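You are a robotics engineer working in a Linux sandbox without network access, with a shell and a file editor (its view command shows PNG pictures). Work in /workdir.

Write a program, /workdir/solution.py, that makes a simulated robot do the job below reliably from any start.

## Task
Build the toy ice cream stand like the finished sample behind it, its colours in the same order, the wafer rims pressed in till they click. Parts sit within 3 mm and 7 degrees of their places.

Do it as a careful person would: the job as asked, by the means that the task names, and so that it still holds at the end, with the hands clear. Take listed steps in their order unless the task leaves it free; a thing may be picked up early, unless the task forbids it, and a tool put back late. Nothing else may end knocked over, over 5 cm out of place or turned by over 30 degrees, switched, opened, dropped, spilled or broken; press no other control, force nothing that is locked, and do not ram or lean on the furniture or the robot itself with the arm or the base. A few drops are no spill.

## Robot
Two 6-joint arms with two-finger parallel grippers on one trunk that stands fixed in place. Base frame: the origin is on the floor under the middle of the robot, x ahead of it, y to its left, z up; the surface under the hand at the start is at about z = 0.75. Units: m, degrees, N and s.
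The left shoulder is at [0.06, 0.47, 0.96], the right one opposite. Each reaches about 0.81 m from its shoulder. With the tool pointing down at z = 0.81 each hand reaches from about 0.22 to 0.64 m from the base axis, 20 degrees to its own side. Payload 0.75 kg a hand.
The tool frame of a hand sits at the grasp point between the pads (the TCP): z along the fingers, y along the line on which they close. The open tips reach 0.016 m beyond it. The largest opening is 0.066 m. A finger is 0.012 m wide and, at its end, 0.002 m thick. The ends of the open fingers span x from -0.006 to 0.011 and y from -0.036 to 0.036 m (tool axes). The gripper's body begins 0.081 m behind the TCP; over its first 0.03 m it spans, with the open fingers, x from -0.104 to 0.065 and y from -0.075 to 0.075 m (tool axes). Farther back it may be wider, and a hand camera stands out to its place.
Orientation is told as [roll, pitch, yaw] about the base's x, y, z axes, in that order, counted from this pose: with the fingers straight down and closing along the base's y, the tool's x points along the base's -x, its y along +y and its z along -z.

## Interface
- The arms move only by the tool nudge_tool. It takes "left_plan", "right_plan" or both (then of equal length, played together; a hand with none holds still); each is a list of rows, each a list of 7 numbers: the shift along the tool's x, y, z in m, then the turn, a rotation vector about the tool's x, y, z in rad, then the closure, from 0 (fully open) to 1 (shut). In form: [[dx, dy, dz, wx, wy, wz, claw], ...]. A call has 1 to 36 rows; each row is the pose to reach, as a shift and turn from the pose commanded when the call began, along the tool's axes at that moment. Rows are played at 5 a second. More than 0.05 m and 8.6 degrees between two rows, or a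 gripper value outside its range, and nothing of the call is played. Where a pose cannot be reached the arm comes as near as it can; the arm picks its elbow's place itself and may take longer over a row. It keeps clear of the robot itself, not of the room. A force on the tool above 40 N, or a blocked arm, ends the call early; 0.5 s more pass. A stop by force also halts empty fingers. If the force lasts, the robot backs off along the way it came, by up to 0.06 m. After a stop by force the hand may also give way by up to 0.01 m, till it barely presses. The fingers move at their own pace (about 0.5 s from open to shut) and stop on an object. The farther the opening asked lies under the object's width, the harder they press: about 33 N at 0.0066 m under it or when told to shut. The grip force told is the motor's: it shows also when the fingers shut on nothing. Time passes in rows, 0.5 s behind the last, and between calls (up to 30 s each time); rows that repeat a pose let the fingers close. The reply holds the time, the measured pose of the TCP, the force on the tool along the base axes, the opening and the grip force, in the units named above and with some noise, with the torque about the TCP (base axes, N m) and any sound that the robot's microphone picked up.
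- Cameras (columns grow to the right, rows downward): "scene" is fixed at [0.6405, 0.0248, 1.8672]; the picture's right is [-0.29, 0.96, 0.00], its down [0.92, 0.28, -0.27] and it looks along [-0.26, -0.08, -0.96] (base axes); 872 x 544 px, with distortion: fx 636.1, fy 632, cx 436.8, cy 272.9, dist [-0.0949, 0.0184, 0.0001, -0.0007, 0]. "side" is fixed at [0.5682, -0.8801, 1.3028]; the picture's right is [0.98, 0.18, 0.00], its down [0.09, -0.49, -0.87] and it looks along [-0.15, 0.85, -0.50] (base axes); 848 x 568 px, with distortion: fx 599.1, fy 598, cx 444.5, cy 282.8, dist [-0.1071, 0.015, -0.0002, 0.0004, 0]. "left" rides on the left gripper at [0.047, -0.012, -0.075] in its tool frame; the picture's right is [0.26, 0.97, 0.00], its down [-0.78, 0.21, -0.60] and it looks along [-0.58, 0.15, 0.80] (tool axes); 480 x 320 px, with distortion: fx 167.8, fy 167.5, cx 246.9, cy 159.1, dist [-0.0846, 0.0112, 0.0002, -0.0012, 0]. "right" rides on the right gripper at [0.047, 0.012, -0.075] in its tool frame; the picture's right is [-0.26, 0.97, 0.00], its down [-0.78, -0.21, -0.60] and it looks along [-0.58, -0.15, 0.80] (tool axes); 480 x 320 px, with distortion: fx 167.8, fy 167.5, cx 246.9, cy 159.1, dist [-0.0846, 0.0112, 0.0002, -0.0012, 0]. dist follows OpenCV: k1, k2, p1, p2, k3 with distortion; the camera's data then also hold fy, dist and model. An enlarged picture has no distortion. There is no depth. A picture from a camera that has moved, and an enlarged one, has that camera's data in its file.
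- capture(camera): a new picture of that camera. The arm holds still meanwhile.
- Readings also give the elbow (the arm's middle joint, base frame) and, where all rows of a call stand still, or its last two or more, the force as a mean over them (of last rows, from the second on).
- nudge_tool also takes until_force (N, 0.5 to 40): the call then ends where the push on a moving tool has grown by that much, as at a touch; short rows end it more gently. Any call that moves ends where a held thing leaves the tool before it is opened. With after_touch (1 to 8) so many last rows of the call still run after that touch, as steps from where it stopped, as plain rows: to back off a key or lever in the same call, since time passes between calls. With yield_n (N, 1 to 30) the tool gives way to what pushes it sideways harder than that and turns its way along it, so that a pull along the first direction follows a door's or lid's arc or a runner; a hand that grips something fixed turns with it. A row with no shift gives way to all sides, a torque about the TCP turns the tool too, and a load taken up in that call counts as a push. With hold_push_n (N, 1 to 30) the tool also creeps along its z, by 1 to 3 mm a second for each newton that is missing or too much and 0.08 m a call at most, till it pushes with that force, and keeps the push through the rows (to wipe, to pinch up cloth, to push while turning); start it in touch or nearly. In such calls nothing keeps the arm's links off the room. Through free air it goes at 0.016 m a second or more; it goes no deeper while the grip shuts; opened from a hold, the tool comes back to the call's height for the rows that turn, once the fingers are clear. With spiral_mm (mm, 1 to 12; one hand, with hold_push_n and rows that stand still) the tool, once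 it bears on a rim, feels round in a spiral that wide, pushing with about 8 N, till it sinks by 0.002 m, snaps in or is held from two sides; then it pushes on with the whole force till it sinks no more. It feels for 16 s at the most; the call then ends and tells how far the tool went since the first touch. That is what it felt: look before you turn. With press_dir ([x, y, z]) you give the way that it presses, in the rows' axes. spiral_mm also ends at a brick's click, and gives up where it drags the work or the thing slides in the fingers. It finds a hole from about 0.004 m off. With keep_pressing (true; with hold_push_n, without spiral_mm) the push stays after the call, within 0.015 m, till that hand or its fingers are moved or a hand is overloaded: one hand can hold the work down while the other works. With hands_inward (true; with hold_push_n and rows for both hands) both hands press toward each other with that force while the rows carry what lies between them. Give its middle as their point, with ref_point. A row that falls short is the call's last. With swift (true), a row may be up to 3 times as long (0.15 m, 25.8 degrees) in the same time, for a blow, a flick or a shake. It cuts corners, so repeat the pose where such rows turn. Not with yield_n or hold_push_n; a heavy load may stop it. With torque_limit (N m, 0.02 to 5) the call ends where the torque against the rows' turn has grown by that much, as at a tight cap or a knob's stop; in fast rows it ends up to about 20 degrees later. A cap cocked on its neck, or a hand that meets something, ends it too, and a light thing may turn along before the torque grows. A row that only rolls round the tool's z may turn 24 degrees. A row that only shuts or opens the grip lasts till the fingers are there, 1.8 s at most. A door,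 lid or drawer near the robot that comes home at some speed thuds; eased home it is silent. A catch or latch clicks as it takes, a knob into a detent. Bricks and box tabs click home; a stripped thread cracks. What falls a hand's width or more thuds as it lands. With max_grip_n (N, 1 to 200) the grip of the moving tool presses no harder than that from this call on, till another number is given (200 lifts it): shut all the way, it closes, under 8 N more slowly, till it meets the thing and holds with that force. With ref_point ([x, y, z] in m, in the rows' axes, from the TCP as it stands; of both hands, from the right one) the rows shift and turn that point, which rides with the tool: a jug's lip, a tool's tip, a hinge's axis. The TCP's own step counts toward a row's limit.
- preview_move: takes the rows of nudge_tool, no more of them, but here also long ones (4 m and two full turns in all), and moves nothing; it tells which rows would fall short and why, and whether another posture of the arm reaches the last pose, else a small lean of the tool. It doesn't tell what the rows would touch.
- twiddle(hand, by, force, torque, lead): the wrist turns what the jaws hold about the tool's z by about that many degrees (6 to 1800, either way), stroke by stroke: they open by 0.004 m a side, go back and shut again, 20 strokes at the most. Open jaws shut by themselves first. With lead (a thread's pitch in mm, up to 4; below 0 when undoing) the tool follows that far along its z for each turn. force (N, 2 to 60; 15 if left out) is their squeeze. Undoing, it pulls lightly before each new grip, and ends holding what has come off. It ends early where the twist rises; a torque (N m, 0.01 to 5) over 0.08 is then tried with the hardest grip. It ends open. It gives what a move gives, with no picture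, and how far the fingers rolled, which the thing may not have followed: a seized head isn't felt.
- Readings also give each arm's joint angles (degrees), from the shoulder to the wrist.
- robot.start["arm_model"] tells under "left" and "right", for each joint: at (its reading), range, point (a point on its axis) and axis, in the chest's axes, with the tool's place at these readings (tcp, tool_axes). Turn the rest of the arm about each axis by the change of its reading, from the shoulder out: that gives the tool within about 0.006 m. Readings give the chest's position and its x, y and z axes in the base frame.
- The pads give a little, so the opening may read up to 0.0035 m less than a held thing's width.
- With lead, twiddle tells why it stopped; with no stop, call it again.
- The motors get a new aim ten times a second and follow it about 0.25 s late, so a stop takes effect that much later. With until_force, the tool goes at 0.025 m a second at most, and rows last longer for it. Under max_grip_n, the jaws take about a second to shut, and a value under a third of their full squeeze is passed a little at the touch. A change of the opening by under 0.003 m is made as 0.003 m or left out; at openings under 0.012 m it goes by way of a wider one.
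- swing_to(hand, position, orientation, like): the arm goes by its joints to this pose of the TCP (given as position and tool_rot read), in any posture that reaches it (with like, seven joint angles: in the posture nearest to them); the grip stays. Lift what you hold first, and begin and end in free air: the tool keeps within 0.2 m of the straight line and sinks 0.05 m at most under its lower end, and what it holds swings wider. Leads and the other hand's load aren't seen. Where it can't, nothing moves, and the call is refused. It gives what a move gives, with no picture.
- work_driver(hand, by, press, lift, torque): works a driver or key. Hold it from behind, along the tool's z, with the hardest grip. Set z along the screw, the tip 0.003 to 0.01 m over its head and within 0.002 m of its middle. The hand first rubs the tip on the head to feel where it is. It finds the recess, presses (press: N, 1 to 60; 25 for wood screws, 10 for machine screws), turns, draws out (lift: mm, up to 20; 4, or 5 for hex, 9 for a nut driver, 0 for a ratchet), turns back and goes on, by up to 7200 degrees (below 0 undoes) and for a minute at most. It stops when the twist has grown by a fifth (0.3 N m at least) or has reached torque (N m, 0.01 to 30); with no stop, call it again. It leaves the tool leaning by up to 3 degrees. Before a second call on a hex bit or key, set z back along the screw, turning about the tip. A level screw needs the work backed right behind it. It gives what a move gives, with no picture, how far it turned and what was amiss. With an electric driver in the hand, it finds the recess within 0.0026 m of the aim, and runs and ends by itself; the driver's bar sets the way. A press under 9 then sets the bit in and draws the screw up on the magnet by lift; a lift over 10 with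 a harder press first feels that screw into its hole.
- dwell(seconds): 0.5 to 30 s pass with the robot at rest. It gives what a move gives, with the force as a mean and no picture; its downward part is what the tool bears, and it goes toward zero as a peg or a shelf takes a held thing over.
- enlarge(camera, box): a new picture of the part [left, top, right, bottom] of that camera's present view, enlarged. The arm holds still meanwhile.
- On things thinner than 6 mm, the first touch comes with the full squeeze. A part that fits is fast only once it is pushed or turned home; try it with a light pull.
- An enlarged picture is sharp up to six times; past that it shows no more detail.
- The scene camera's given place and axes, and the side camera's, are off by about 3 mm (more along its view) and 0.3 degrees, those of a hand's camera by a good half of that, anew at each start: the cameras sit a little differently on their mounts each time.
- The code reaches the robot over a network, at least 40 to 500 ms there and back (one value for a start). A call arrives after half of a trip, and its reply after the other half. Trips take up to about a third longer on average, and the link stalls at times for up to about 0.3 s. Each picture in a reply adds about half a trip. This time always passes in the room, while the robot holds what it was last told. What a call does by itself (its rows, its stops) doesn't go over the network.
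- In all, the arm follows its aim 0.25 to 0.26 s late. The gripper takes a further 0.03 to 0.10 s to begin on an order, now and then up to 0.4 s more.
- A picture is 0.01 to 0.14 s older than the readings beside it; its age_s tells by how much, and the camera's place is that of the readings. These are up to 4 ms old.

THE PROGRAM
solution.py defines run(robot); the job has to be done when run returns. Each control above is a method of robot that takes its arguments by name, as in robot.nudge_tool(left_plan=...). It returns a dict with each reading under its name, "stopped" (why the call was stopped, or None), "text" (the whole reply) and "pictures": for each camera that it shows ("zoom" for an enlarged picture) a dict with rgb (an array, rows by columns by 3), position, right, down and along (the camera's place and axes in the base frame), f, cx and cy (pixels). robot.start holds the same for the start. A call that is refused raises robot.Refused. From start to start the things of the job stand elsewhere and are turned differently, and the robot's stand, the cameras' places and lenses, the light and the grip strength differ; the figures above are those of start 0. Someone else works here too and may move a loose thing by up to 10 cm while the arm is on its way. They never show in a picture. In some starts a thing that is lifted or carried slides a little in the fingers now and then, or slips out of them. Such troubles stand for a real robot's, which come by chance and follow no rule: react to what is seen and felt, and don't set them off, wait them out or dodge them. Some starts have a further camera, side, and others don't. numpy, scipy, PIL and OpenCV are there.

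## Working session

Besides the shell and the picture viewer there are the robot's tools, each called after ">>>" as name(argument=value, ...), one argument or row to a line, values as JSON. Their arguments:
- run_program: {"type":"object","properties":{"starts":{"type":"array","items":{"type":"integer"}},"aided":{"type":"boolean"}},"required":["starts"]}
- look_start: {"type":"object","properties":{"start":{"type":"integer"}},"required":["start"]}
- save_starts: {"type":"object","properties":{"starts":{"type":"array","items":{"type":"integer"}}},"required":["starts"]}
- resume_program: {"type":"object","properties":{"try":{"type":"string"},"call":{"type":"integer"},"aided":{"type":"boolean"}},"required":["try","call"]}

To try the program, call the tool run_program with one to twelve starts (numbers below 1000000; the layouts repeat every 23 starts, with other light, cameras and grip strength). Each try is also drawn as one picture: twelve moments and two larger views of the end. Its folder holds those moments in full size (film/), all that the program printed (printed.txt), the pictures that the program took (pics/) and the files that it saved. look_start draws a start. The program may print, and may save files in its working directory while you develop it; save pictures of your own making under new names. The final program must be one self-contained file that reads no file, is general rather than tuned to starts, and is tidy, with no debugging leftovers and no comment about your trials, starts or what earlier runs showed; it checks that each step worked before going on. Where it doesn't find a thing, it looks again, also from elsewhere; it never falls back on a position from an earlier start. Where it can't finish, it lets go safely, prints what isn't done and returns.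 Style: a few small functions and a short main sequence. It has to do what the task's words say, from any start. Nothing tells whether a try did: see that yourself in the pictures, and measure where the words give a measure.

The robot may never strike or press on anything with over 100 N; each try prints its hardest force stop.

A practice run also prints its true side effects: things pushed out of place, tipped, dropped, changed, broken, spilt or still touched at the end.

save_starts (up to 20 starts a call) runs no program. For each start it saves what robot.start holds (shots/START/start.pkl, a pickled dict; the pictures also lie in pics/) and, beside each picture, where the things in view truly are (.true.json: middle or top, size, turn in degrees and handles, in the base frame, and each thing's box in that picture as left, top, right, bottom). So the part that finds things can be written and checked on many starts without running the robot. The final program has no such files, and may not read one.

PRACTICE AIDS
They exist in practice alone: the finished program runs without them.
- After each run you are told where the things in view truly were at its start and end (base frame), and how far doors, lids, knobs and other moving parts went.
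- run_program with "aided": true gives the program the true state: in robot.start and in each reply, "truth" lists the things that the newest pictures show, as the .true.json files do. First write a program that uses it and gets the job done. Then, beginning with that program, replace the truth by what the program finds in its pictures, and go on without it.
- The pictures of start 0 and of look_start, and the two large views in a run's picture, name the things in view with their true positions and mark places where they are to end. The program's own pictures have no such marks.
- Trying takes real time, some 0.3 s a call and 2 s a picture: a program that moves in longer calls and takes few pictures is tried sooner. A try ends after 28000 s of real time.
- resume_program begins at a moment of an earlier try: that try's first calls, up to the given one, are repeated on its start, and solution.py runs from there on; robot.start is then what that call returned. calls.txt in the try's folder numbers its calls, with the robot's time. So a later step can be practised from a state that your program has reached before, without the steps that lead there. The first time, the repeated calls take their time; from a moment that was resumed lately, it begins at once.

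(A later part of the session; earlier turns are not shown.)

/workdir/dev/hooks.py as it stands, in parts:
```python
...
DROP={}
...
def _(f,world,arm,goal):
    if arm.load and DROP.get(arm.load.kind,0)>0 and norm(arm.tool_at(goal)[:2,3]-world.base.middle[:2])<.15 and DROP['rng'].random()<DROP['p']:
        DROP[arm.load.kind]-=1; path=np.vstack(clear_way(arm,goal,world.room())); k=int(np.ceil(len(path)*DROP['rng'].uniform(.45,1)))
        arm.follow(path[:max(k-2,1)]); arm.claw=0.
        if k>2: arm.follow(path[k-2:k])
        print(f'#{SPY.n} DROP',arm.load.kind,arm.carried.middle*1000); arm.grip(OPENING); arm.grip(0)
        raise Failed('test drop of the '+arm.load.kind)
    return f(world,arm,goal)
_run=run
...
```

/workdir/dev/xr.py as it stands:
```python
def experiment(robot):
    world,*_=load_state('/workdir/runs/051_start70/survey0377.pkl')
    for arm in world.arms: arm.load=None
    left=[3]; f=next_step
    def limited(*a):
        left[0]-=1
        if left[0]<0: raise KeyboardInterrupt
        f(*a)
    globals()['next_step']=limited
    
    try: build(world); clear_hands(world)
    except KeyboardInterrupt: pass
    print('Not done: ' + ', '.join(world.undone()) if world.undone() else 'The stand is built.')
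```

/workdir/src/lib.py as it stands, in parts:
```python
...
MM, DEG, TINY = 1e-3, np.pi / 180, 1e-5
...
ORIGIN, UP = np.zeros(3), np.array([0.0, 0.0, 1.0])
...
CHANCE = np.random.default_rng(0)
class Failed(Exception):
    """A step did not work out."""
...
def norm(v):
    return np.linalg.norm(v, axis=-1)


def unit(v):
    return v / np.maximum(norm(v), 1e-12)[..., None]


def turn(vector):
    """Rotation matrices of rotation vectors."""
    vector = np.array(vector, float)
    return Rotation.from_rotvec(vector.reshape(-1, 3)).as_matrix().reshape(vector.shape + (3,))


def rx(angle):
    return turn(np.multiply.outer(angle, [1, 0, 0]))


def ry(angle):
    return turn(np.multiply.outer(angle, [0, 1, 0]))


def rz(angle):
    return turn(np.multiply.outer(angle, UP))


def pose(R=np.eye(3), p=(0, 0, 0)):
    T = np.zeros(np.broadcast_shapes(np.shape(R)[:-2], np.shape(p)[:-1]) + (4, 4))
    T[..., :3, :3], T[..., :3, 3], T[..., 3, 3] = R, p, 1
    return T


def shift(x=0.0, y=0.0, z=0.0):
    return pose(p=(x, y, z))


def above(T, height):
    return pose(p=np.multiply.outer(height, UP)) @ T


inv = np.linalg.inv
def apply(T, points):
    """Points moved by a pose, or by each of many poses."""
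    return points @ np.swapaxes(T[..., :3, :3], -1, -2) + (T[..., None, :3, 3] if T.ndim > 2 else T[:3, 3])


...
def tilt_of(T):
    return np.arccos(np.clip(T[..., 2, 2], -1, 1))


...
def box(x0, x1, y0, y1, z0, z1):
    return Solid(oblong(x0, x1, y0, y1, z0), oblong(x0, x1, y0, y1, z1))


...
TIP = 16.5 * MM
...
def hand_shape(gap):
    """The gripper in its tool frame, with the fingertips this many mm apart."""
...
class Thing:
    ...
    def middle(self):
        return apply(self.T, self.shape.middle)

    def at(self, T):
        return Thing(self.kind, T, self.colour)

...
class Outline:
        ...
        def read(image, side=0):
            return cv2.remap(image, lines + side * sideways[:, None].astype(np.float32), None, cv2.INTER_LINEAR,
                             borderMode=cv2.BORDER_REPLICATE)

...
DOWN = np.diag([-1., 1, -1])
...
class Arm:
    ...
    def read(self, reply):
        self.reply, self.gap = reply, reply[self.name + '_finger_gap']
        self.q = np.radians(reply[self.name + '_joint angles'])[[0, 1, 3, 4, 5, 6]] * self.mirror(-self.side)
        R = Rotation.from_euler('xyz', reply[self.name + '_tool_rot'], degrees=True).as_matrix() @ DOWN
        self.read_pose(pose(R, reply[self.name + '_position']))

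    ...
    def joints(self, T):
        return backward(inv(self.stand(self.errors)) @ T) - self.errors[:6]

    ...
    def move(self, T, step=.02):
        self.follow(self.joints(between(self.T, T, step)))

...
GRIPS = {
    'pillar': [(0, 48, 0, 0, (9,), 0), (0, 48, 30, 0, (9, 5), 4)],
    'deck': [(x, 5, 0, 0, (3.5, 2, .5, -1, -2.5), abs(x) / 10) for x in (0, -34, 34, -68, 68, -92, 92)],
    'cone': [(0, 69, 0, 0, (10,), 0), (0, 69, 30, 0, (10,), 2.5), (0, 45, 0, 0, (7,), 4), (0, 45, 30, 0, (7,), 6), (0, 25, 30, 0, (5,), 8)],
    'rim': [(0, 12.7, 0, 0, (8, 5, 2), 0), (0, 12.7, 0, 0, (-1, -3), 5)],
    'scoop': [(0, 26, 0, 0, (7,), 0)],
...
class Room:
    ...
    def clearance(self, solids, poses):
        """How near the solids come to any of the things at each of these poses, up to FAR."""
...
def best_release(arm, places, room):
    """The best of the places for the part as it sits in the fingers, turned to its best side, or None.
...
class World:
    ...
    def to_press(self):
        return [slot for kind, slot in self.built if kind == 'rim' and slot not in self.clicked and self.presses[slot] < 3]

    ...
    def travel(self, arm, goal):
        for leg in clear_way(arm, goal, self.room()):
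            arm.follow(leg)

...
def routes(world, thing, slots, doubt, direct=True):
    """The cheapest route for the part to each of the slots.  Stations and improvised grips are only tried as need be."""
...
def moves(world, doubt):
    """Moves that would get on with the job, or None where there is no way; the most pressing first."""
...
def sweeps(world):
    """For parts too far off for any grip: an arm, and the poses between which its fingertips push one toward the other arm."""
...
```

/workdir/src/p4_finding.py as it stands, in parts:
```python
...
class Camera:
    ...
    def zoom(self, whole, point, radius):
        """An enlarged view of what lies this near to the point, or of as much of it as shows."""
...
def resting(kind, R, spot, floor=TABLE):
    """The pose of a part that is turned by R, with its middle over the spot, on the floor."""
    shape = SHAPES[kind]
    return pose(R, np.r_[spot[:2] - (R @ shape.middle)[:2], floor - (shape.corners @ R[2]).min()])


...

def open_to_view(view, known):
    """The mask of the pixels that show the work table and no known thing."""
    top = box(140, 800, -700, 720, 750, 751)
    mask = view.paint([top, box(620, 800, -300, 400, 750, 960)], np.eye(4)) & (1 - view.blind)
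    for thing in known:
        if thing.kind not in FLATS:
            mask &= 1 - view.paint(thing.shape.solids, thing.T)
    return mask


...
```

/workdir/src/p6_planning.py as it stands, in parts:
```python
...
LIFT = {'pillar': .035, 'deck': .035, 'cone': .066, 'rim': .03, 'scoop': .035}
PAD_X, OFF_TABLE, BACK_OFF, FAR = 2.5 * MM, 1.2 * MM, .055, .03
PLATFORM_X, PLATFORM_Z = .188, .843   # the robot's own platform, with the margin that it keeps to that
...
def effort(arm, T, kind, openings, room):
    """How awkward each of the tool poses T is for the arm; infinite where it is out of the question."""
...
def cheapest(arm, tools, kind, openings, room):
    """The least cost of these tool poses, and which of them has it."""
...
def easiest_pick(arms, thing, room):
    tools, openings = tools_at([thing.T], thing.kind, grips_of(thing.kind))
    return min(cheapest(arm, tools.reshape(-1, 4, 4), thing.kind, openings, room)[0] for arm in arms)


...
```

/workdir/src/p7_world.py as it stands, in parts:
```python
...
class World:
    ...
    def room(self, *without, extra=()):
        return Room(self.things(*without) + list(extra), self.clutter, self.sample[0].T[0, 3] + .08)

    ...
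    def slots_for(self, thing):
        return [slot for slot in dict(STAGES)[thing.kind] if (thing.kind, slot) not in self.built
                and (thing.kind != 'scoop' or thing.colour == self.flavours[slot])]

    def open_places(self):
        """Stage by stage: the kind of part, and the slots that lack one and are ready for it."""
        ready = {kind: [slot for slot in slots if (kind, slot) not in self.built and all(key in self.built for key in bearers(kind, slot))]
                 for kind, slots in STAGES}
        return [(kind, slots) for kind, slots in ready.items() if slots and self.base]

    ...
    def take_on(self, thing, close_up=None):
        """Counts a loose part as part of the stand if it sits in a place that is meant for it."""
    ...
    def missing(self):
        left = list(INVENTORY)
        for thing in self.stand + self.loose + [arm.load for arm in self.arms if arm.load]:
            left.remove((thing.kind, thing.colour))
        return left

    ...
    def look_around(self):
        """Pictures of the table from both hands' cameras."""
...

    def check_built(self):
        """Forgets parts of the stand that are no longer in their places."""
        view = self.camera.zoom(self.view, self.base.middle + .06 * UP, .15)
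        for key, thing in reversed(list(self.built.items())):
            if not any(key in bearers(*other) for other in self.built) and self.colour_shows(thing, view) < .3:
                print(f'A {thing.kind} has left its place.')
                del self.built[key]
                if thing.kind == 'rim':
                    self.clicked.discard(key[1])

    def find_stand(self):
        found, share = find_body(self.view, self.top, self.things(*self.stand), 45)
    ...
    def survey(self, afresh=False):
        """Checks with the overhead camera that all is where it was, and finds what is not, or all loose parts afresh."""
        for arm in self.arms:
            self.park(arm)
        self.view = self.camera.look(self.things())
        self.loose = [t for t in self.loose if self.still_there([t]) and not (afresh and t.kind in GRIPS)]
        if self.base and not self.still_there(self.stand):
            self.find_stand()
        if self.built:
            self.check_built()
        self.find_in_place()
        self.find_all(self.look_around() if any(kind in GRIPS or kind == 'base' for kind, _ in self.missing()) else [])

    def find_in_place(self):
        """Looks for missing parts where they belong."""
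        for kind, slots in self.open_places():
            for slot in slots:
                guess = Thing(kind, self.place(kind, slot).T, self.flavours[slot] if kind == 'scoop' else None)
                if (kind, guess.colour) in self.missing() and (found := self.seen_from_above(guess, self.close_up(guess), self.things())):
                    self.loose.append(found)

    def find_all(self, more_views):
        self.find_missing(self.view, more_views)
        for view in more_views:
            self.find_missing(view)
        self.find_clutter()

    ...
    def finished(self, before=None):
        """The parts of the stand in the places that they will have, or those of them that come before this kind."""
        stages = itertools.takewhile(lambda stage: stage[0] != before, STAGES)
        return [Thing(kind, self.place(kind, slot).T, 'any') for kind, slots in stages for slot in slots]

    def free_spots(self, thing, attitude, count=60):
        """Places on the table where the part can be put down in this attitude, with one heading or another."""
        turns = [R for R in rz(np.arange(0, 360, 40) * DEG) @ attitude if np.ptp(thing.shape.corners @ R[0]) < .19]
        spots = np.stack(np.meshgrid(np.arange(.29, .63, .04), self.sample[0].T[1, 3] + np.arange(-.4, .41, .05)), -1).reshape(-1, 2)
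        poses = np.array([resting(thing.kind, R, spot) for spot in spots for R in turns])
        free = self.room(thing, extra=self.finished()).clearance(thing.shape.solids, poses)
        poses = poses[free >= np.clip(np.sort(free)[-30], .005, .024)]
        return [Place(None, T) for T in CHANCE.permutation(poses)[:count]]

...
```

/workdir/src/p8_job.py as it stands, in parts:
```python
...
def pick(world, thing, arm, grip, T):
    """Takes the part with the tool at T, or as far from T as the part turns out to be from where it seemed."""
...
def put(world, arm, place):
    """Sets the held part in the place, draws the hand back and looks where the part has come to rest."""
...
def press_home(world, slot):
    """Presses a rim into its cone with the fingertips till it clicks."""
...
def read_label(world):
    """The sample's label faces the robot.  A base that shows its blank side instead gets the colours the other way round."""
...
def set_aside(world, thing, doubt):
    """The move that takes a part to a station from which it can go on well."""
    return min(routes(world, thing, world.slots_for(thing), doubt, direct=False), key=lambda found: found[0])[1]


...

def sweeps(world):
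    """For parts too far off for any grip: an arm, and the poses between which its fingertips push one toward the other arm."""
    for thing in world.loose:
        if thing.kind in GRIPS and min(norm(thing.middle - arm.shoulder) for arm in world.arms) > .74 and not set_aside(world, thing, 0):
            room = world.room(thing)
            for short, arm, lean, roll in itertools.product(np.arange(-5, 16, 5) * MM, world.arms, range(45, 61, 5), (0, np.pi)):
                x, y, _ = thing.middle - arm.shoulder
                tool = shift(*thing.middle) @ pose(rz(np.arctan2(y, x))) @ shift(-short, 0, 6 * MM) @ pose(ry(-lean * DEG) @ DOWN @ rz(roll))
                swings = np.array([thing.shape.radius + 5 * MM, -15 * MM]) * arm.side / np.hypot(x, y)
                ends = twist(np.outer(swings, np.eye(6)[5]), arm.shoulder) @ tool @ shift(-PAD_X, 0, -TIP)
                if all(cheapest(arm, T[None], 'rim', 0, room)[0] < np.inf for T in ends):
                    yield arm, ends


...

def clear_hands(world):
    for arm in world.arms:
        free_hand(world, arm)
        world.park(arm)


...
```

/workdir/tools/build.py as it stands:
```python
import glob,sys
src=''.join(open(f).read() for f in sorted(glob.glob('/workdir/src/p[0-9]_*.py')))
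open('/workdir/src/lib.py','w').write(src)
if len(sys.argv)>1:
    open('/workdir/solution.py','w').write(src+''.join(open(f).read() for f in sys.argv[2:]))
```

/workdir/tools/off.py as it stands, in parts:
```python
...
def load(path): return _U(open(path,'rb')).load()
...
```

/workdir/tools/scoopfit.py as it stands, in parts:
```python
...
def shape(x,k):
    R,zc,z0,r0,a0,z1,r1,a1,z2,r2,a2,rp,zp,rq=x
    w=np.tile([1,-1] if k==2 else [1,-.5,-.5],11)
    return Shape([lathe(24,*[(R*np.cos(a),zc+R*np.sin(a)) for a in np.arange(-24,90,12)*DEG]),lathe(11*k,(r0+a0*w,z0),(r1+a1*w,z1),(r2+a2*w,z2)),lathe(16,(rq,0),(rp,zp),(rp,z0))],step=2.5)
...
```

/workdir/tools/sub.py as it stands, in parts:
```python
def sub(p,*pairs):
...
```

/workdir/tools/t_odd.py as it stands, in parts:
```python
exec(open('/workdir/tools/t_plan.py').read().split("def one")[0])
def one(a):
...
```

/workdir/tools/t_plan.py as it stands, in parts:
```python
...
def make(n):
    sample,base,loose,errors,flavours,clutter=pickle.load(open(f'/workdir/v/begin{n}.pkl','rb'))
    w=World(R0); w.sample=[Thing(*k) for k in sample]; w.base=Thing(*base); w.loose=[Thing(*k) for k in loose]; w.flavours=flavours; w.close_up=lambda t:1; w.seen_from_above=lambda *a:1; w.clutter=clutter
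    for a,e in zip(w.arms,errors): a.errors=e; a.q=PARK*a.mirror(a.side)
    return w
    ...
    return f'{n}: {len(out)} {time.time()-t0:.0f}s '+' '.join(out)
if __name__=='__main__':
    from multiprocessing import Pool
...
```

```bash
cd /workdir && python - <<'E'
import sys; sys.path.insert(0,'tools')
from sub import sub
sub('src/p4_finding.py',("""    top = box(140, 800, -700, 720, 750, 751)
""","""    top = box(table_front(known) / MM - 10, 800, -700, 720, 750, 751)
"""),("""def open_to_view(view, known):""","""def table_front(things):
    \"\"\"Where the table begins, going by the sample at its back.\"\"\"
    return max([.15] + [t.T[0, 3] - .55 for t in things if t.kind == 'plinth'])


def open_to_view(view, known):"""))
sub('src/p7_world.py',("""        if self.built:
            self.check_built()
        self.find_in_place()
        self.find_all(self.look_around() if any(kind in GRIPS or kind == 'base' for kind, _ in self.missing()) else [])

    def find_in_place(self):
        \"\"\"Looks for missing parts where they belong.\"\"\"
""","""        self.find_again()
        if self.built and not self.built_holds():
            self.find_again()

    def find_again(self):
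        \"\"\"Looks for missing parts: first where they belong, then everywhere.\"\"\"
"""),("""                    self.loose.append(found)

""","""                    self.loose.append(found)
        self.find_all(self.look_around() if any(kind in GRIPS or kind == 'base' for kind, _ in self.missing()) else [])

"""),("""    def check_built(self):
        \"\"\"Forgets parts of the stand that are no longer in their places.\"\"\"
        view = self.camera.zoom(self.view, self.base.middle + .06 * UP, .15)
""","""    def built_holds(self):
        \"\"\"Whether all parts of the stand are still in their places; it forgets those that are not.\"\"\"
        view, count = self.camera.zoom(self.view, self.base.middle + .06 * UP, .15), len(self.built)
"""),("""                    self.clicked.discard(key[1])
""","""                    self.clicked.discard(key[1])
        return len(self.built) == count
"""),("""        free = self.room(thing, extra=self.finished())""","""        poses = poses[apply(poses, thing.shape.corners)[..., 0].min(1) > table_front(self.sample) + .01]
        free = self.room(thing, extra=self.finished())"""))
E
cat > tools/t_moved.py <<'E'
src=open('/workdir/tools/t_plan.py').read(); exec(src[:src.index('def one')])
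def one(n):
    t0=time.time(); w=make(n%23); out=[]; rng=np.random.default_rng(n); tried=0
    for i in range(30):
        if not w.open_places(): break
        m=next(filter(None,moves(w,0)),None)
        if not m: out.append('STUCK'); break
        thing,arm,grip,T,place=m; T0=thing.T
        for k in range(3 if thing.kind=='scoop' else 1):
            for _ in range(30):
                a=rng.uniform(0,7); to=thing.at(T0).middle+rng.uniform(.05,.1)*np.array([np.cos(a),np.sin(a),0])
                R=T0[:3,:3] if thing.kind!='scoop' else rz(rng.uniform(0,7))@rx(rng.choice([0,38,116,116,140])*DEG)
                if thing.kind=='cone': R=rz(rng.uniform(0,7))@rx(71.7*DEG)
                T=resting(thing.kind,R,to)
                if w.room(thing).clearance(thing.shape.solids,T[None])>.005 and table_front(w.sample)+.03<T[0,3]<w.sample[0].T[0,3]+.04: break
            else: continue
            thing.T=T; loose=w.loose; w.loose=[t for t in loose if t is thing or t.kind not in GRIPS]; tried+=1
            if min(c for c,_ in routes(w,thing,w.slots_for(thing),0))==np.inf:
                sw=next(sweeps(w),None)
                out.append('%s %s%s t%.0f r%.0f rel%s built%d'%('sweep' if sw else 'FAIL',thing.kind,(thing.middle*1000).round(),tilt_of(T)/DEG,1000*min(norm((thing.middle-a.shoulder)[:2]) for a in w.arms),((thing.middle-w.base.middle)[:2]*1000).round(),len(w.built)))
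                pickle.dump((n%23,[(k,t.kind,t.T,t.colour) for k,t in w.built.items()],[(t.kind,t.T,t.colour) for t in loose],loose.index(thing)),open(f'/workdir/v/stuck{n}_{i}_{k}.pkl','wb'))
            w.loose=loose
        thing.T=T0; room=w.room(thing)
        arm.load,arm.hold=thing.at(inv(grip.G)),grip; p=best_release(arm,[place],room); arm.load=None
        thing.T=p.T if place.rest is place else place.rest.T; place.support is w.base and w.take_on(thing)
    return f'{n}: tried {tried} {time.time()-t0:.0f}s\n   '+'\n   '.join(out)
if __name__=='__main__':
    from multiprocessing import Pool
    for x in Pool(2).imap(one,[int(a) for a in sys.argv[1:]] or range(23)): print(x.rstrip(),flush=True)
E
export OMP_NUM_THREADS=1 OPENBLAS_NUM_THREADS=1; time timeout 3000 python tools/t_moved.py > v/moved.txt 2>&1; cat v/moved.txt
```

```text
Still running in the background as job /tmp/bash_jobs.1000/c3ebe6aa8c8a (pid 22446).
```

```bash
cd /workdir && cat v/moved.txt
```

```text
0: tried 20 122s
1: tried 23 147s
2: tried 20 105s
3: tried 19 70s
4: tried 21 83s
5: tried 20 71s
6: tried 19 113s
   sweep scoop[ 756. -158.  774.] t116 r763 rel[ 252. -209.] built10
7: tried 24 152s
8: tried 25 105s
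   sweep scoop[690. -45. 776.] t0 r760 rel[ 118. -225.] built9
9: tried 18 75s
10: tried 19 90s
11: tried 21 96s
12: tried 24 135s
13: tried 21 91s
14: tried 21 90s
15: tried 19 90s
16: tried 19 101s
17: tried 20 60s
18: tried 26 134s
19: tried 19 79s
20: tried 25 99s
21: tried 18 130s
22: tried 18 84s
```

```bash
cd /workdir && cp -r src src_bak_059; cat tools/resume.sh; ls runs/046* runs/035_start12/*.pkl | head -40; grep -n "SHOVE" -A6 runs/046*/log.txt | cut -c1-200 | head -30; ls dev
```

```text
#!/bin/bash
# resume.sh STATEFILE [STEPS] : solution.py continues the job from a saved survey state (for at most STEPS picks)
cat > /workdir/dev/xr.py <<F
def experiment(robot):
    world,*_=load_state('/workdir/runs/$1')
    for arm in world.arms: arm.load=None
    left=[${2:-99}]; f=next_step
    def limited(*a):
        left[0]-=1
        if left[0]<0: raise KeyboardInterrupt
        f(*a)
    globals()['next_step']=limited
    $3
    try: build(world); clear_hands(world)
    except KeyboardInterrupt: pass
    print('Not done: ' + ', '.join(world.undone()) if world.undone() else 'The stand is built.')
F
cd /workdir && python tools/build.py x dev/hooks.py dev/xr.py
runs/035_start12/case0070_scoop.pkl
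runs/035_start12/case0079_cone.pkl
runs/035_start12/case0081_cone.pkl
runs/035_start12/case0086_cone.pkl
runs/035_start12/case0090_cone.pkl
runs/035_start12/case0094_cone.pkl
runs/035_start12/case0100_cone.pkl
runs/035_start12/case0107_pillar.pkl
runs/035_start12/case0109_pillar.pkl
runs/035_start12/case0114_pillar.pkl
runs/035_start12/case0119_base.pkl
runs/035_start12/case0119_pillar.pkl
runs/035_start12/case0127_base.pkl
runs/035_start12/case0127_pillar.pkl
runs/035_start12/case0134_base.pkl
runs/035_start12/case0134_pillar.pkl
runs/035_start12/case0142_pillar.pkl
runs/035_start12/case0144_pillar.pkl
runs/035_start12/case0149_pillar.pkl
runs/035_start12/case0154_base.pkl
runs/035_start12/case0154_pillar.pkl
runs/035_start12/case0164_base.pkl
runs/035_start12/case0164_pillar.pkl
runs/035_start12/case0170_base.pkl
runs/035_start12/case0170_pillar.pkl
runs/035_start12/case0176_cone.pkl
runs/035_start12/case0178_cone.pkl
runs/035_start12/case0187_cone.pkl
runs/035_start12/case0189_cone.pkl
runs/035_start12/case0192_cone.pkl
runs/035_start12/case0199_cone.pkl
runs/035_start12/case0207_deck.pkl
runs/035_start12/case0209_deck.pkl
runs/035_start12/case0214_deck.pkl
runs/035_start12/case0218_base.pkl
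runs/035_start12/case0218_deck.pkl
runs/035_start12/case0220_base.pkl
runs/035_start12/case0220_deck.pkl
runs/035_start12/case0225_base.pkl
runs/035_start12/case0225_deck.pkl
3:#75 SHOVE left [[662.2  20.7 780.1]] [[633.2 -15.8 780.1]] q [-36.5  68.3  40.2   0.1  20.9  -1.7]
4-   #76 shut (7,) 0.4
5-      #77 tip [673.3  10.9 958.7] tool 61 F [-9.3  7.8 -0.6]
6-      #78 tip [664.5  23.8 807.4] tool 50 F [-10.6   7.4   2.3]
7-      #79 tip [667.   23.3 784.2] tool 51 F [-6.6  5.9  3.5]
8-      #80 tip [634.5 -10.2 774.8] tool 50 F [-6.   5.1  0.7]
9-      #81 tip [632.3 -13.6 798.8] tool 49 F [ 5.2 -4.6 -3.3]
collect.py
hooks.py
jit.py
x1.py
x10.py
x11.py
x2.py
x3.py
x4.py
x5.py
x9.py
xr.py
```

```bash
cd /workdir && python - <<'E'
import sys; sys.path.insert(0,'tools')
from sub import sub
sub('src/p8_job.py',(("def sweeps(world):","def clear_hands(world):"),'''def distance_off(world, thing):
    return min(norm(thing.middle - arm.shoulder) for arm in world.arms)


def better_spots(world, thing, room):
    """The shifts along the table that would bring a part within easier reach, best first."""
    def awkwardness(part):
        return min(easiest_pick(world.arms, part, room), 30) + 200 * distance_off(world, part)

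    level = turn(np.cross(thing.T[:3, 2], UP) * thing.T[2, 2] * (thing.kind == 'deck')) @ thing.T[:3, :3]
    ways = PUSH * rz(np.arange(0, 360, 15) * DEG)[:, :, 0]
    poses = np.array([resting(thing.kind, level, thing.middle + way) for way in ways])
    free = (room.clearance(thing.shape.solids, poses) > 3 * MM) & (poses[:, 0, 3] > table_front(world.sample) + .05)
    costs = np.array([awkwardness(thing.at(T)) for T in poses[free]])
    return ways[free][np.argsort(costs)][np.sort(costs) < awkwardness(thing) - 2]


def pushes(world, parts):
    """For parts that no grip can get: an arm, and the poses between which its shut fingertips push one to a better spot."""
    for thing in parts:
        room, whole, skin = world.room(thing), world.room(), apply(thing.T, thing.shape.skin)
        for way, arm in itertools.product(better_spots(world, thing, room), world.arms):
            back = skin[np.abs((skin - thing.middle) @ unit(np.cross(UP, way))) < 15 * MM]
            back = back[back @ unit(way) < (back @ unit(way)).min() + 6 * MM]
            heading, lean, roll = CHANCE.uniform(0, [360, 62, 360], (8000, 3)).T * DEG
            starts = pose(rz(heading) @ ry(lean) @ DOWN @ rz(roll), CHANCE.choice(back, 8000) - .2 * way) @ shift(-PAD_X, 0, -TIP)
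            ends = pose(p=np.outer([0, 1.2], way)) @ starts[:, None]
            ends = ends[effort(arm, ends[:, 1], 'rim', 0, room) < np.inf][:500]
            for i, obstacles in enumerate((whole, room)):
                ends = ends[obstacles.clearance(hand_shape(0), ends[:, i]) > 2 * MM] if len(ends) else ends
            if (best := cheapest(arm, ends[:, 0], 'rim', 0, whole)[1]) is not None:
                yield arm, ends[best]


def shove(world, arm, ends):
    start, end = ends
    arm.grip(0, 7)
    world.travel(arm, arm.joints(above(start, LIFT['rim'])))
    for T in (start, end, above(end, LIFT['rim'])):
        arm.move(T, .004)
    raise Failed('a part had to be pushed to where it can be gripped')


def next_step(world, doubt):
    """Does the next thing that the job needs."""
    parts, due = [t for t in world.loose if t.kind in GRIPS], dict(world.open_places())
    far_off = (t for t in parts if distance_off(world, t) > .74 and not set_aside(world, t, 0))
    if world.to_press():
        press_home(world, world.to_press()[0])
    elif push := next(pushes(world, far_off), None):
        shove(world, *push)
    elif 'scoop' in due and not world.label_read:
        read_label(world)
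    elif move := next(filter(None, moves(world, doubt)), None):
        thing, arm, grip, T, place = move
        pick(world, thing, arm, grip, T)
        if arm.load:
            put(world, arm, place)
    elif not any(world.take_on(thing) for thing in parts):
        if not (push := next(pushes(world, [t for t in parts if t.kind in due]), None)):
            raise Failed('no part that is needed is found within reach')
        shove(world, *push)


'''))
sub('src/p6_planning.py',("PAD_X, OFF_TABLE, BACK_OFF, FAR = 2.5 * MM, 1.2 * MM, .055, .03","PAD_X, OFF_TABLE, BACK_OFF, FAR, PUSH = 2.5 * MM, 1.2 * MM, .055, .03, .04"))
E
cat > tools/t_push.py <<'E'
exec(open('tools/off.py').read())
import glob,time
def show(world,things):
    t=time.time()
    for thing in things:
        print(thing.kind,thing.middle*1000,'ways',(better_spots(world,thing,world.room(thing))[:,:2]*1000).round().tolist())
    p=next(pushes(world,things),None)
    if p: print('  ->',p[0].name,*apply(p[1],np.array([[PAD_X,0,TIP]]))*1000,'lean %.0f'%(np.arccos(-p[1][0][2,2])/DEG),'q',p[0].joints(p[1])/DEG,'clear %.1f'%(1000*world.room().clearance(hand_shape(0),p[1][:1])[0]))
    print('  %.0f s'%(time.time()-t))
for f in [sorted(glob.glob(f'runs/059_start{r}/survey*.pkl'))[-1] for r in (101,102,104)]+sorted(glob.glob('runs/046*/survey*.pkl'))[1:2]+sorted(glob.glob('runs/035_start12/survey*.pkl'))[-1:]:
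    world=load(f)[0]; print(f)
    show(world,[t for t in world.loose if t.kind in GRIPS and (t.kind in dict(world.open_places()) and '059' in f and t.middle[0]>.55 or distance_off(world,t)>.74)])
E
export OMP_NUM_THREADS=1 OPENBLAS_NUM_THREADS=1; time python tools/t_push.py; ls runs/046*/survey*.pkl; cat dev/x10.py
```

```text
runs/059_start101/survey0954.pkl
scoop [590.8 -23.5 775.1] ways [[-10.0, -39.0], [-0.0, -40.0], [10.0, -39.0]]
  21 s
runs/059_start102/survey0435.pkl
deck [581.  -38.8 764.7] ways [[20.0, -35.0], [28.0, -28.0]]
  -> right [[544.3  14.8 773.8]] [[578.3 -19.1 773.8]] lean 36 q [[ 50.9  58.4  54.6 -29.5  38.7 160.3]
 [ 46.1  57.4  56.6 -27.5  35.4 155.2]] clear 2.9
  7 s
runs/059_start104/survey1535.pkl
rim [617.2  42.7 758.8] ways [[0.0, 40.0], [10.0, 39.0]]
  4 s
runs/046_start12/survey0083.pkl
scoop [642.8  -4.2 774.1] ways [[-28.0, 28.0], [-28.0, -28.0], [-35.0, 20.0], [-35.0, -20.0], [-20.0, -35.0], [-39.0, -10.0], [-20.0, 35.0], [-10.0, -39.0], [-39.0, 10.0], [-40.0, 0.0], [-10.0, 39.0], [-0.0, -40.0], [0.0, 40.0], [10.0, -39.0]]
  -> left [[652.6  26.5 774.2]] [[618.6  -7.4 774.2]] lean 49 q [[-38.   65.8  46.1  15.7  19.1 -43.2]
 [-42.8  64.7  48.4  26.2  19.6 -56.3]] clear 3.4
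  1 s
runs/035_start12/survey0618.pkl
scoop [642.8  -4.2 774.1] ways [[-28.0, -28.0], [-35.0, -20.0], [-20.0, -35.0], [-39.0, -10.0], [-28.0, 28.0], [-35.0, 20.0], [-20.0, 35.0], [-10.0, -39.0], [-39.0, 10.0], [-40.0, 0.0], [-10.0, 39.0], [-0.0, -40.0], [0.0, 40.0], [10.0, -39.0]]
  15 s
runs/046_start12/survey0074.pkl
runs/046_start12/survey0083.pkl
runs/046_start12/survey0114.pkl
runs/046_start12/survey0146.pkl
def experiment(robot):
    world,*_=load_state('/workdir/runs/049_start86/survey0184.pkl')
    for arm in world.arms: arm.load=None
    build(world); clear_hands(world)
    print('Not done: ' + ', '.join(world.undone()) if world.undone() else 'The stand is built.')
real	0m49.305s
user	0m48.223s
sys	0m0.608s
```

```bash
cd /workdir && ls runs/059_start102/survey*.pkl | head -12; bash tools/resume.sh 059_start102/survey0327.pkl 4; grep -c "" solution.py; sed -n 325,330p runs/059_start102/calls.txt
```

```text
runs/059_start102/survey0066.pkl
runs/059_start102/survey0102.pkl
runs/059_start102/survey0125.pkl
runs/059_start102/survey0197.pkl
runs/059_start102/survey0230.pkl
runs/059_start102/survey0261.pkl
runs/059_start102/survey0285.pkl
runs/059_start102/survey0327.pkl
runs/059_start102/survey0329.pkl
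runs/059_start102/survey0380.pkl
runs/059_start102/survey0382.pkl
runs/059_start102/survey0433.pkl
2261
325 596.7 s nudge_tool
326 597.5 s nudge_tool
327 597.6 s enlarge
328 610.0 s capture
329 610.4 s enlarge
330 619.5 s capture
```

>>> resume_program(
  try="059_start102",
  call=327,
  aided=true,
)

```text
start 102: the program ran to its end; ended at 1001 s after 199 calls; force stops 0; side effects: none; picture: runs/060_start102/film.png
truly, at the start (base frame, m): stand base middle [0.507, -0.05, 0.758], turned -90.0 degrees; cone deck middle [0.633, -0.152, 0.755], turned 92.0 degrees; stand pillar middle [0.368, -0.399, 0.79], turned -32.0 degrees; stand pillar middle [0.391, -0.014, 0.79], turned 123.0 degrees; wafer cone middle [0.637, 0.045, 0.762], turned 53.0 degrees; ice cream scoop middle [0.567, -0.551, 0.776], turned -153.0 degrees; wafer cone middle [0.429, 0.019, 0.762], turned -138.0 degrees; ice cream scoop middle [0.452, -0.334, 0.776], turned 78.0 degrees; wafer cone middle [0.357, 0.38, 0.762], turned 132.0 degrees; ice cream scoop middle [0.335, -0.112, 0.776], turned -112.0 degrees; wafer rim middle [0.433, 0.349, 0.758], turned -104.0 degrees; wafer rim middle [0.318, 0.167, 0.758], turned -174.0 degrees; wafer rim middle [0.406, 0.181, 0.758], turned -63.0 degrees; wooden cone stand middle [0.537, 0.25, 0.783], turned -90.0 degrees; approved sample middle [0.752, -0.05, 0.846], turned -90.0 degrees
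truly, at the end (base frame, m): stand base middle [0.496, -0.051, 0.758], turned -90.0 degrees; cone deck middle [0.495, -0.05, 0.823], turned -90.0 degrees; stand pillar middle [0.497, -0.159, 0.794], turned 91.0 degrees; stand pillar middle [0.495, 0.057, 0.794], turned 91.0 degrees; wafer cone middle [0.283, 0.247, 0.762], turned 149.0 degrees; ice cream scoop middle [0.567, -0.551, 0.776], turned -153.0 degrees; wafer cone middle [0.496, -0.118, 0.811], turned -30.0 degrees; ice cream scoop middle [0.452, -0.334, 0.776], turned 78.0 degrees; wafer cone middle [0.357, 0.38, 0.762], turned 132.0 degrees; ice cream scoop middle [0.335, -0.112, 0.776], turned -112.0 degrees; wafer rim middle [0.433, 0.349, 0.758], turned -104.0 degrees; wafer rim middle [0.318, 0.167, 0.758], turned -174.0 degrees; wafer rim middle [0.406, 0.181, 0.758], turned -63.0 degrees; crocodile tail middle [0.324, -0.7, 0.77], turned -94.0 degrees; crocodile back middle [0.427, -0.69, 0.768], turned -88.0 degrees; end cap middle [0.458, 0.685, 0.76], turned -90.0 degrees
Trying again: a part had to be pushed to where it can be gripped
Not done: cone 1, cone 2, rim 1, rim 2, rim 3, scoop 1, scoop 2, scoop 3, click of rim 1, click of rim 2, click of rim 3
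END calls 526 clock 999.5 cpu 58
```

```bash
cd /workdir; sed -i "s/DROP\['rng'\].uniform(.45,1)/DROP['rng'].uniform(DROP.get('lo',.45),1)/" dev/hooks.py; cat > dev/x12.py <<'E'
def experiment(robot):
    DROP.update(deck=2,p=1,lo=.35,rng=np.random.default_rng(int(abs(robot.start['left_position'][2])*1e4+abs(robot.start['pictures']['scene']['position'][0])*1e5)))
    f=next_step
    def limited(world,*a):
        if any(k=='cone' for k,_ in world.built): print('The stand has a cone'); raise KeyboardInterrupt
        f(world,*a)
    globals()['next_step']=limited
    with contextlib.suppress(KeyboardInterrupt): _run(robot)
E
python tools/build.py x dev/hooks.py dev/x12.py
```

```text
(no output)
```

>>> run_program(
  starts=[105,106,107,108,109],
  aided=true,
)

```text
start 105: the program ran to its end; ended at 792 s after 431 calls; force stops 0; side effects: none; picture: runs/061_start105/film.png
truly, at the start (base frame, m): stand base middle [0.494, 0.043, 0.758], turned -90.0 degrees; cone deck middle [0.3, 0.1, 0.755], turned -93.0 degrees; stand pillar middle [0.622, -0.077, 0.79], turned 119.0 degrees; stand pillar middle [0.351, -0.222, 0.79], turned -96.0 degrees; wafer cone middle [0.642, 0.515, 0.762], turned -35.0 degrees; ice cream scoop middle [0.661, -0.251, 0.776], turned 78.0 degrees; wafer cone middle [0.347, 0.335, 0.762], turned -33.0 degrees; ice cream scoop middle [0.577, -0.421, 0.776], turned 96.0 degrees; wafer cone middle [0.535, 0.059, 0.778], turned 144.0 degrees; ice cream scoop middle [0.395, -0.139, 0.776], turned 31.0 degrees; wafer rim middle [0.385, 0.436, 0.758], turned -109.0 degrees; wafer rim middle [0.454, 0.332, 0.758], turned -88.0 degrees; wafer rim middle [0.434, 0.247, 0.758], turned -94.0 degrees; wooden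 cone stand middle [0.574, 0.386, 0.783], turned -82.0 degrees; peg board middle [0.537, -0.25, 0.759], turned -90.0 degrees
truly, at the end (base frame, m): stand base middle [0.492, 0.042, 0.758], turned -90.0 degrees; cone deck middle [0.491, 0.041, 0.823], turned -90.0 degrees; stand pillar middle [0.492, 0.149, 0.794], turned 30.0 degrees; stand pillar middle [0.491, -0.067, 0.794], turned -30.0 degrees; wafer cone middle [0.331, 0.002, 0.762], turned 49.0 degrees; ice cream scoop middle [0.661, -0.251, 0.776], turned 78.0 degrees; wafer cone middle [0.347, 0.335, 0.762], turned -33.0 degrees; ice cream scoop middle [0.577, -0.421, 0.776], turned 96.0 degrees; wafer cone middle [0.491, -0.027, 0.811], turned 30.0 degrees; ice cream scoop middle [0.395, -0.139, 0.776], turned 31.0 degrees; wafer rim middle [0.385, 0.436, 0.758], turned -109.0 degrees; wafer rim middle [0.454, 0.332, 0.758], turned -88.0 degrees; wafer rim middle [0.434, 0.247, 0.758], turned -94.0 degrees; crocodile tail middle [0.324, -0.6, 0.77], turned -94.0 degrees; crocodile back middle [0.427, -0.59, 0.768], turned -88.0 degrees; wheel axle middle [0.307, -0.79, 0.772], turned -86.0 degrees
Trying again: test drop of the deck
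Trying again: test drop of the deck
The stand has a cone
END calls 431 clock 790.6 cpu 120

start 106: the program ran to its end; ended at 1160 s after 582 calls; force stops 0; side effects: none; picture: runs/061_start106/film.png
truly, at the start (base frame, m): stand base middle [0.513, 0.022, 0.758], turned -96.0 degrees; cone deck middle [0.384, 0.04, 0.755], turned 81.0 degrees; stand pillar middle [0.272, 0.011, 0.79], turned -129.0 degrees; stand pillar middle [0.631, 0.06, 0.79], turned -151.0 degrees; wafer cone middle [0.366, 0.362, 0.762], turned -120.0 degrees; ice cream scoop middle [0.674, -0.212, 0.776], turned -75.0 degrees; wafer cone middle [0.551, 0.174, 0.771], turned -29.0 degrees; ice cream scoop middle [0.437, -0.395, 0.776], turned -3.0 degrees; wafer cone middle [0.636, 0.27, 0.762], turned -65.0 degrees; ice cream scoop middle [0.31, -0.151, 0.776], turned -96.0 degrees; wafer rim middle [0.428, 0.444, 0.758], turned -89.0 degrees; wafer rim middle [0.43, 0.35, 0.758], turned -81.0 degrees; wafer rim middle [0.409, 0.25, 0.758], turned -62.0 degrees; wooden cone stand middle [0.569, 0.336, 0.783], turned -113.0 degrees; peg board middle [0.537, -0.25, 0.759], turned -90.0 degrees
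truly, at the end (base frame, m): stand base middle [0.513, 0.021, 0.758], turned -96.0 degrees; cone deck middle [0.513, 0.021, 0.823], turned 84.0 degrees; stand pillar middle [0.501, -0.086, 0.794], turned 144.0 degrees; stand pillar middle [0.524, 0.128, 0.794], turned -96.0 degrees; wafer cone middle [0.505, -0.046, 0.811], turned -96.0 degrees; ice cream scoop middle [0.674, -0.212, 0.776], turned -75.0 degrees; wafer cone middle [0.322, 0.451, 0.762], turned -18.0 degrees; ice cream scoop middle [0.437, -0.395, 0.776], turned -3.0 degrees; wafer cone middle [0.324, 0.152, 0.762], turned -29.0 degrees; ice cream scoop middle [0.31, -0.151, 0.776], turned -96.0 degrees; wafer rim middle [0.428, 0.444, 0.758], turned -89.0 degrees; wafer rim middle [0.431, 0.35, 0.758], turned -81.0 degrees; wafer rim middle [0.409, 0.25, 0.758], turned -62.0 degrees; crocodile tail middle [0.324, -0.6, 0.77], turned -94.0 degrees; crocodile back middle [0.427, -0.59, 0.768], turned -88.0 degrees; wheel axle middle [0.307, -0.79, 0.772], turned -86.0 degrees
Trying again: test drop of the deck
Trying again: test drop of the deck
The stand has a cone
END calls 582 clock 1158.7 cpu 117

start 107: the program ran to its end; ended at 1171 s after 584 calls; force stops 0; side effects: none; picture: runs/061_start107/film.png
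truly, at the start (base frame, m): stand base middle [0.508, 0.063, 0.758], turned -90.0 degrees; cone deck middle [0.329, 0.038, 0.755], turned -109.0 degrees; stand pillar middle [0.615, -0.026, 0.79], turned -36.0 degrees; stand pillar middle [0.47, -0.313, 0.79], turned 56.0 degrees; wafer cone middle [0.51, 0.537, 0.759], turned 171.0 degrees; ice cream scoop middle [0.385, -0.163, 0.776], turned -152.0 degrees; wafer cone middle [0.308, 0.335, 0.762], turned 175.0 degrees; ice cream scoop middle [0.285, -0.177, 0.776], turned -74.0 degrees; wafer cone middle [0.5, 0.291, 0.764], turned 115.0 degrees; ice cream scoop middle [0.646, -0.291, 0.776], turned 82.0 degrees; wafer rim middle [0.375, 0.438, 0.758], turned -30.0 degrees; wafer rim middle [0.462, 0.343, 0.758], turned -95.0 degrees; wafer rim middle [0.446, 0.26, 0.758], turned -81.0 degrees; wooden cone stand middle [0.57, 0.323, 0.783], turned -101.0 degrees; peg board middle [0.537, -0.25, 0.759], turned -90.0 degrees
truly, at the end (base frame, m): stand base middle [0.507, 0.062, 0.758], turned -90.0 degrees; cone deck middle [0.507, 0.063, 0.823], turned 90.0 degrees; stand pillar middle [0.508, 0.17, 0.794], turned 30.0 degrees; stand pillar middle [0.506, -0.046, 0.794], turned -90.0 degrees; wafer cone middle [0.51, 0.537, 0.759], turned 171.0 degrees; ice cream scoop middle [0.385, -0.163, 0.776], turned -152.0 degrees; wafer cone middle [0.507, 0.062, 0.812], turned 29.0 degrees; ice cream scoop middle [0.285, -0.177, 0.776], turned -74.0 degrees; wafer cone middle [0.328, 0.054, 0.762], turned 132.0 degrees; ice cream scoop middle [0.646, -0.291, 0.776], turned 82.0 degrees; wafer rim middle [0.375, 0.438, 0.758], turned -30.0 degrees; wafer rim middle [0.461, 0.344, 0.758], turned -96.0 degrees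; wafer rim middle [0.446, 0.26, 0.758], turned -81.0 degrees; crocodile tail middle [0.324, -0.6, 0.77], turned -94.0 degrees; crocodile back middle [0.427, -0.59, 0.768], turned -88.0 degrees; wheel axle middle [0.307, -0.79, 0.772], turned -86.0 degrees
Trying again: test drop of the deck
Trying again: test drop of the deck
Trying again: the left hand cannot get there
Trying again: the left hand cannot get there
The stand has a cone
END calls 584 clock 1169.4 cpu 228

start 108: the program ran to its end; ended at 1377 s after 716 calls; force stops 0; side effects: none; picture: runs/061_start108/film.png
truly, at the start (base frame, m): stand base middle [0.466, 0.065, 0.758], turned -80.0 degrees; cone deck middle [0.302, -0.08, 0.755], turned -100.0 degrees; stand pillar middle [0.418, -0.114, 0.79], turned -157.0 degrees; stand pillar middle [0.66, -0.267, 0.79], turned 64.0 degrees; wafer cone middle [0.316, 0.414, 0.762], turned -149.0 degrees; ice cream scoop middle [0.365, -0.31, 0.776], turned 120.0 degrees; wafer cone middle [0.507, 0.198, 0.762], turned 66.0 degrees; ice cream scoop middle [0.664, -0.181, 0.776], turned 86.0 degrees; wafer cone middle [0.351, 0.206, 0.762], turned -108.0 degrees; ice cream scoop middle [0.589, -0.153, 0.776], turned 74.0 degrees; wafer rim middle [0.377, 0.468, 0.758], turned 33.0 degrees; wafer rim middle [0.346, 0.292, 0.758], turned -116.0 degrees; wafer rim middle [0.305, 0.217, 0.758], turned -99.0 degrees; wooden cone stand middle [0.487, 0.35, 0.783], turned -90.0 degrees; peg board middle [0.487, -0.25, 0.759], turned -90.0 degrees; approved sample middle [0.702, 0.05, 0.846], turned -90.0 degrees
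truly, at the end (base frame, m): stand base middle [0.465, 0.063, 0.758], turned -80.0 degrees; cone deck middle [0.464, 0.064, 0.823], turned 100.0 degrees; stand pillar middle [0.446, 0.17, 0.794], turned -80.0 degrees; stand pillar middle [0.482, -0.043, 0.794], turned 160.0 degrees; wafer cone middle [0.316, 0.414, 0.762], turned -149.0 degrees; ice cream scoop middle [0.365, -0.31, 0.776], turned 120.0 degrees; wafer cone middle [0.283, 0.095, 0.762], turned 6.0 degrees; ice cream scoop middle [0.664, -0.181, 0.776], turned 86.0 degrees; wafer cone middle [0.464, 0.064, 0.811], turned -20.0 degrees; ice cream scoop middle [0.589, -0.153, 0.776], turned 74.0 degrees; wafer rim middle [0.377, 0.468, 0.758], turned 33.0 degrees; wafer rim middle [0.346, 0.292, 0.758], turned -116.0 degrees; wafer rim middle [0.301, 0.218, 0.758], turned -92.0 degrees; crocodile tail middle [0.274, -0.6, 0.77], turned -94.0 degrees; crocodile back middle [0.377, -0.59, 0.768], turned -88.0 degrees; wheel axle middle [0.257, -0.79, 0.772], turned -86.0 degrees
Trying again: the deck is not where it was
Trying again: a part had to be pushed to where it can be gripped
Trying again: test drop of the deck
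Trying again: test drop of the deck
Trying again: the left arm was stopped: stopped in row 14 (left hand): the held thing left the tool; the commanded pose is now the measured one
Trying again: the left arm was stopped: stopped in row 2 (left hand): the held thing left the tool; the commanded pose is now the measured one
The stand has a cone
END calls 716 clock 1375.7 cpu 199

start 109: the program did not end by itself; ended at 557 s after 290 calls; force stops 0; side effects: none; picture: runs/061_start109/film.png
truly, at the start (base frame, m): stand base middle [0.51, -0.022, 0.758], turned -92.0 degrees; cone deck middle [0.383, -0.024, 0.755], turned -92.0 degrees; stand pillar middle [0.306, 0.067, 0.79], turned -24.0 degrees; stand pillar middle [0.37, -0.261, 0.79], turned -77.0 degrees; wafer cone middle [0.433, 0.061, 0.762], turned -161.0 degrees; ice cream scoop middle [0.667, -0.45, 0.776], turned 30.0 degrees; wafer cone middle [0.34, 0.267, 0.762], turned 168.0 degrees; ice cream scoop middle [0.636, -0.252, 0.776], turned -166.0 degrees; wafer cone middle [0.334, -0.078, 0.768], turned -137.0 degrees; ice cream scoop middle [0.619, -0.356, 0.776], turned -145.0 degrees; wafer rim middle [0.446, 0.345, 0.758], turned -94.0 degrees; wafer rim middle [0.441, 0.258, 0.758], turned -100.0 degrees; wafer rim middle [0.337, 0.171, 0.758], turned -90.0 degrees; wooden cone stand middle [0.537, 0.25, 0.783], turned -90.0 degrees; peg board middle [0.537, -0.35, 0.759], turned -90.0 degrees
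truly, at the end (base frame, m): stand base middle [0.509, -0.021, 0.758], turned -91.0 degrees; cone deck middle [0.589, -0.025, 0.755], turned -91.0 degrees; stand pillar middle [0.511, 0.087, 0.794], turned 149.0 degrees; stand pillar middle [0.507, -0.129, 0.794], turned 149.0 degrees; wafer cone middle [0.433, 0.061, 0.762], turned -161.0 degrees; ice cream scoop middle [0.667, -0.45, 0.776], turned 30.0 degrees; wafer cone middle [0.34, 0.267, 0.762], turned 168.0 degrees; ice cream scoop middle [0.636, -0.252, 0.776], turned -166.0 degrees; wafer cone middle [0.374, -0.45, 0.762], turned 171.0 degrees; ice cream scoop middle [0.619, -0.356, 0.776], turned -145.0 degrees; wafer rim middle [0.446, 0.345, 0.758], turned -94.0 degrees; wafer rim middle [0.441, 0.258, 0.758], turned -100.0 degrees; wafer rim middle [0.337, 0.171, 0.758], turned -90.0 degrees; crocodile tail middle [0.324, -0.7, 0.77], turned -94.0 degrees; crocodile back middle [0.427, -0.69, 0.768], turned -88.0 degrees; end cap middle [0.458, 0.685, 0.76], turned -90.0 degrees
```

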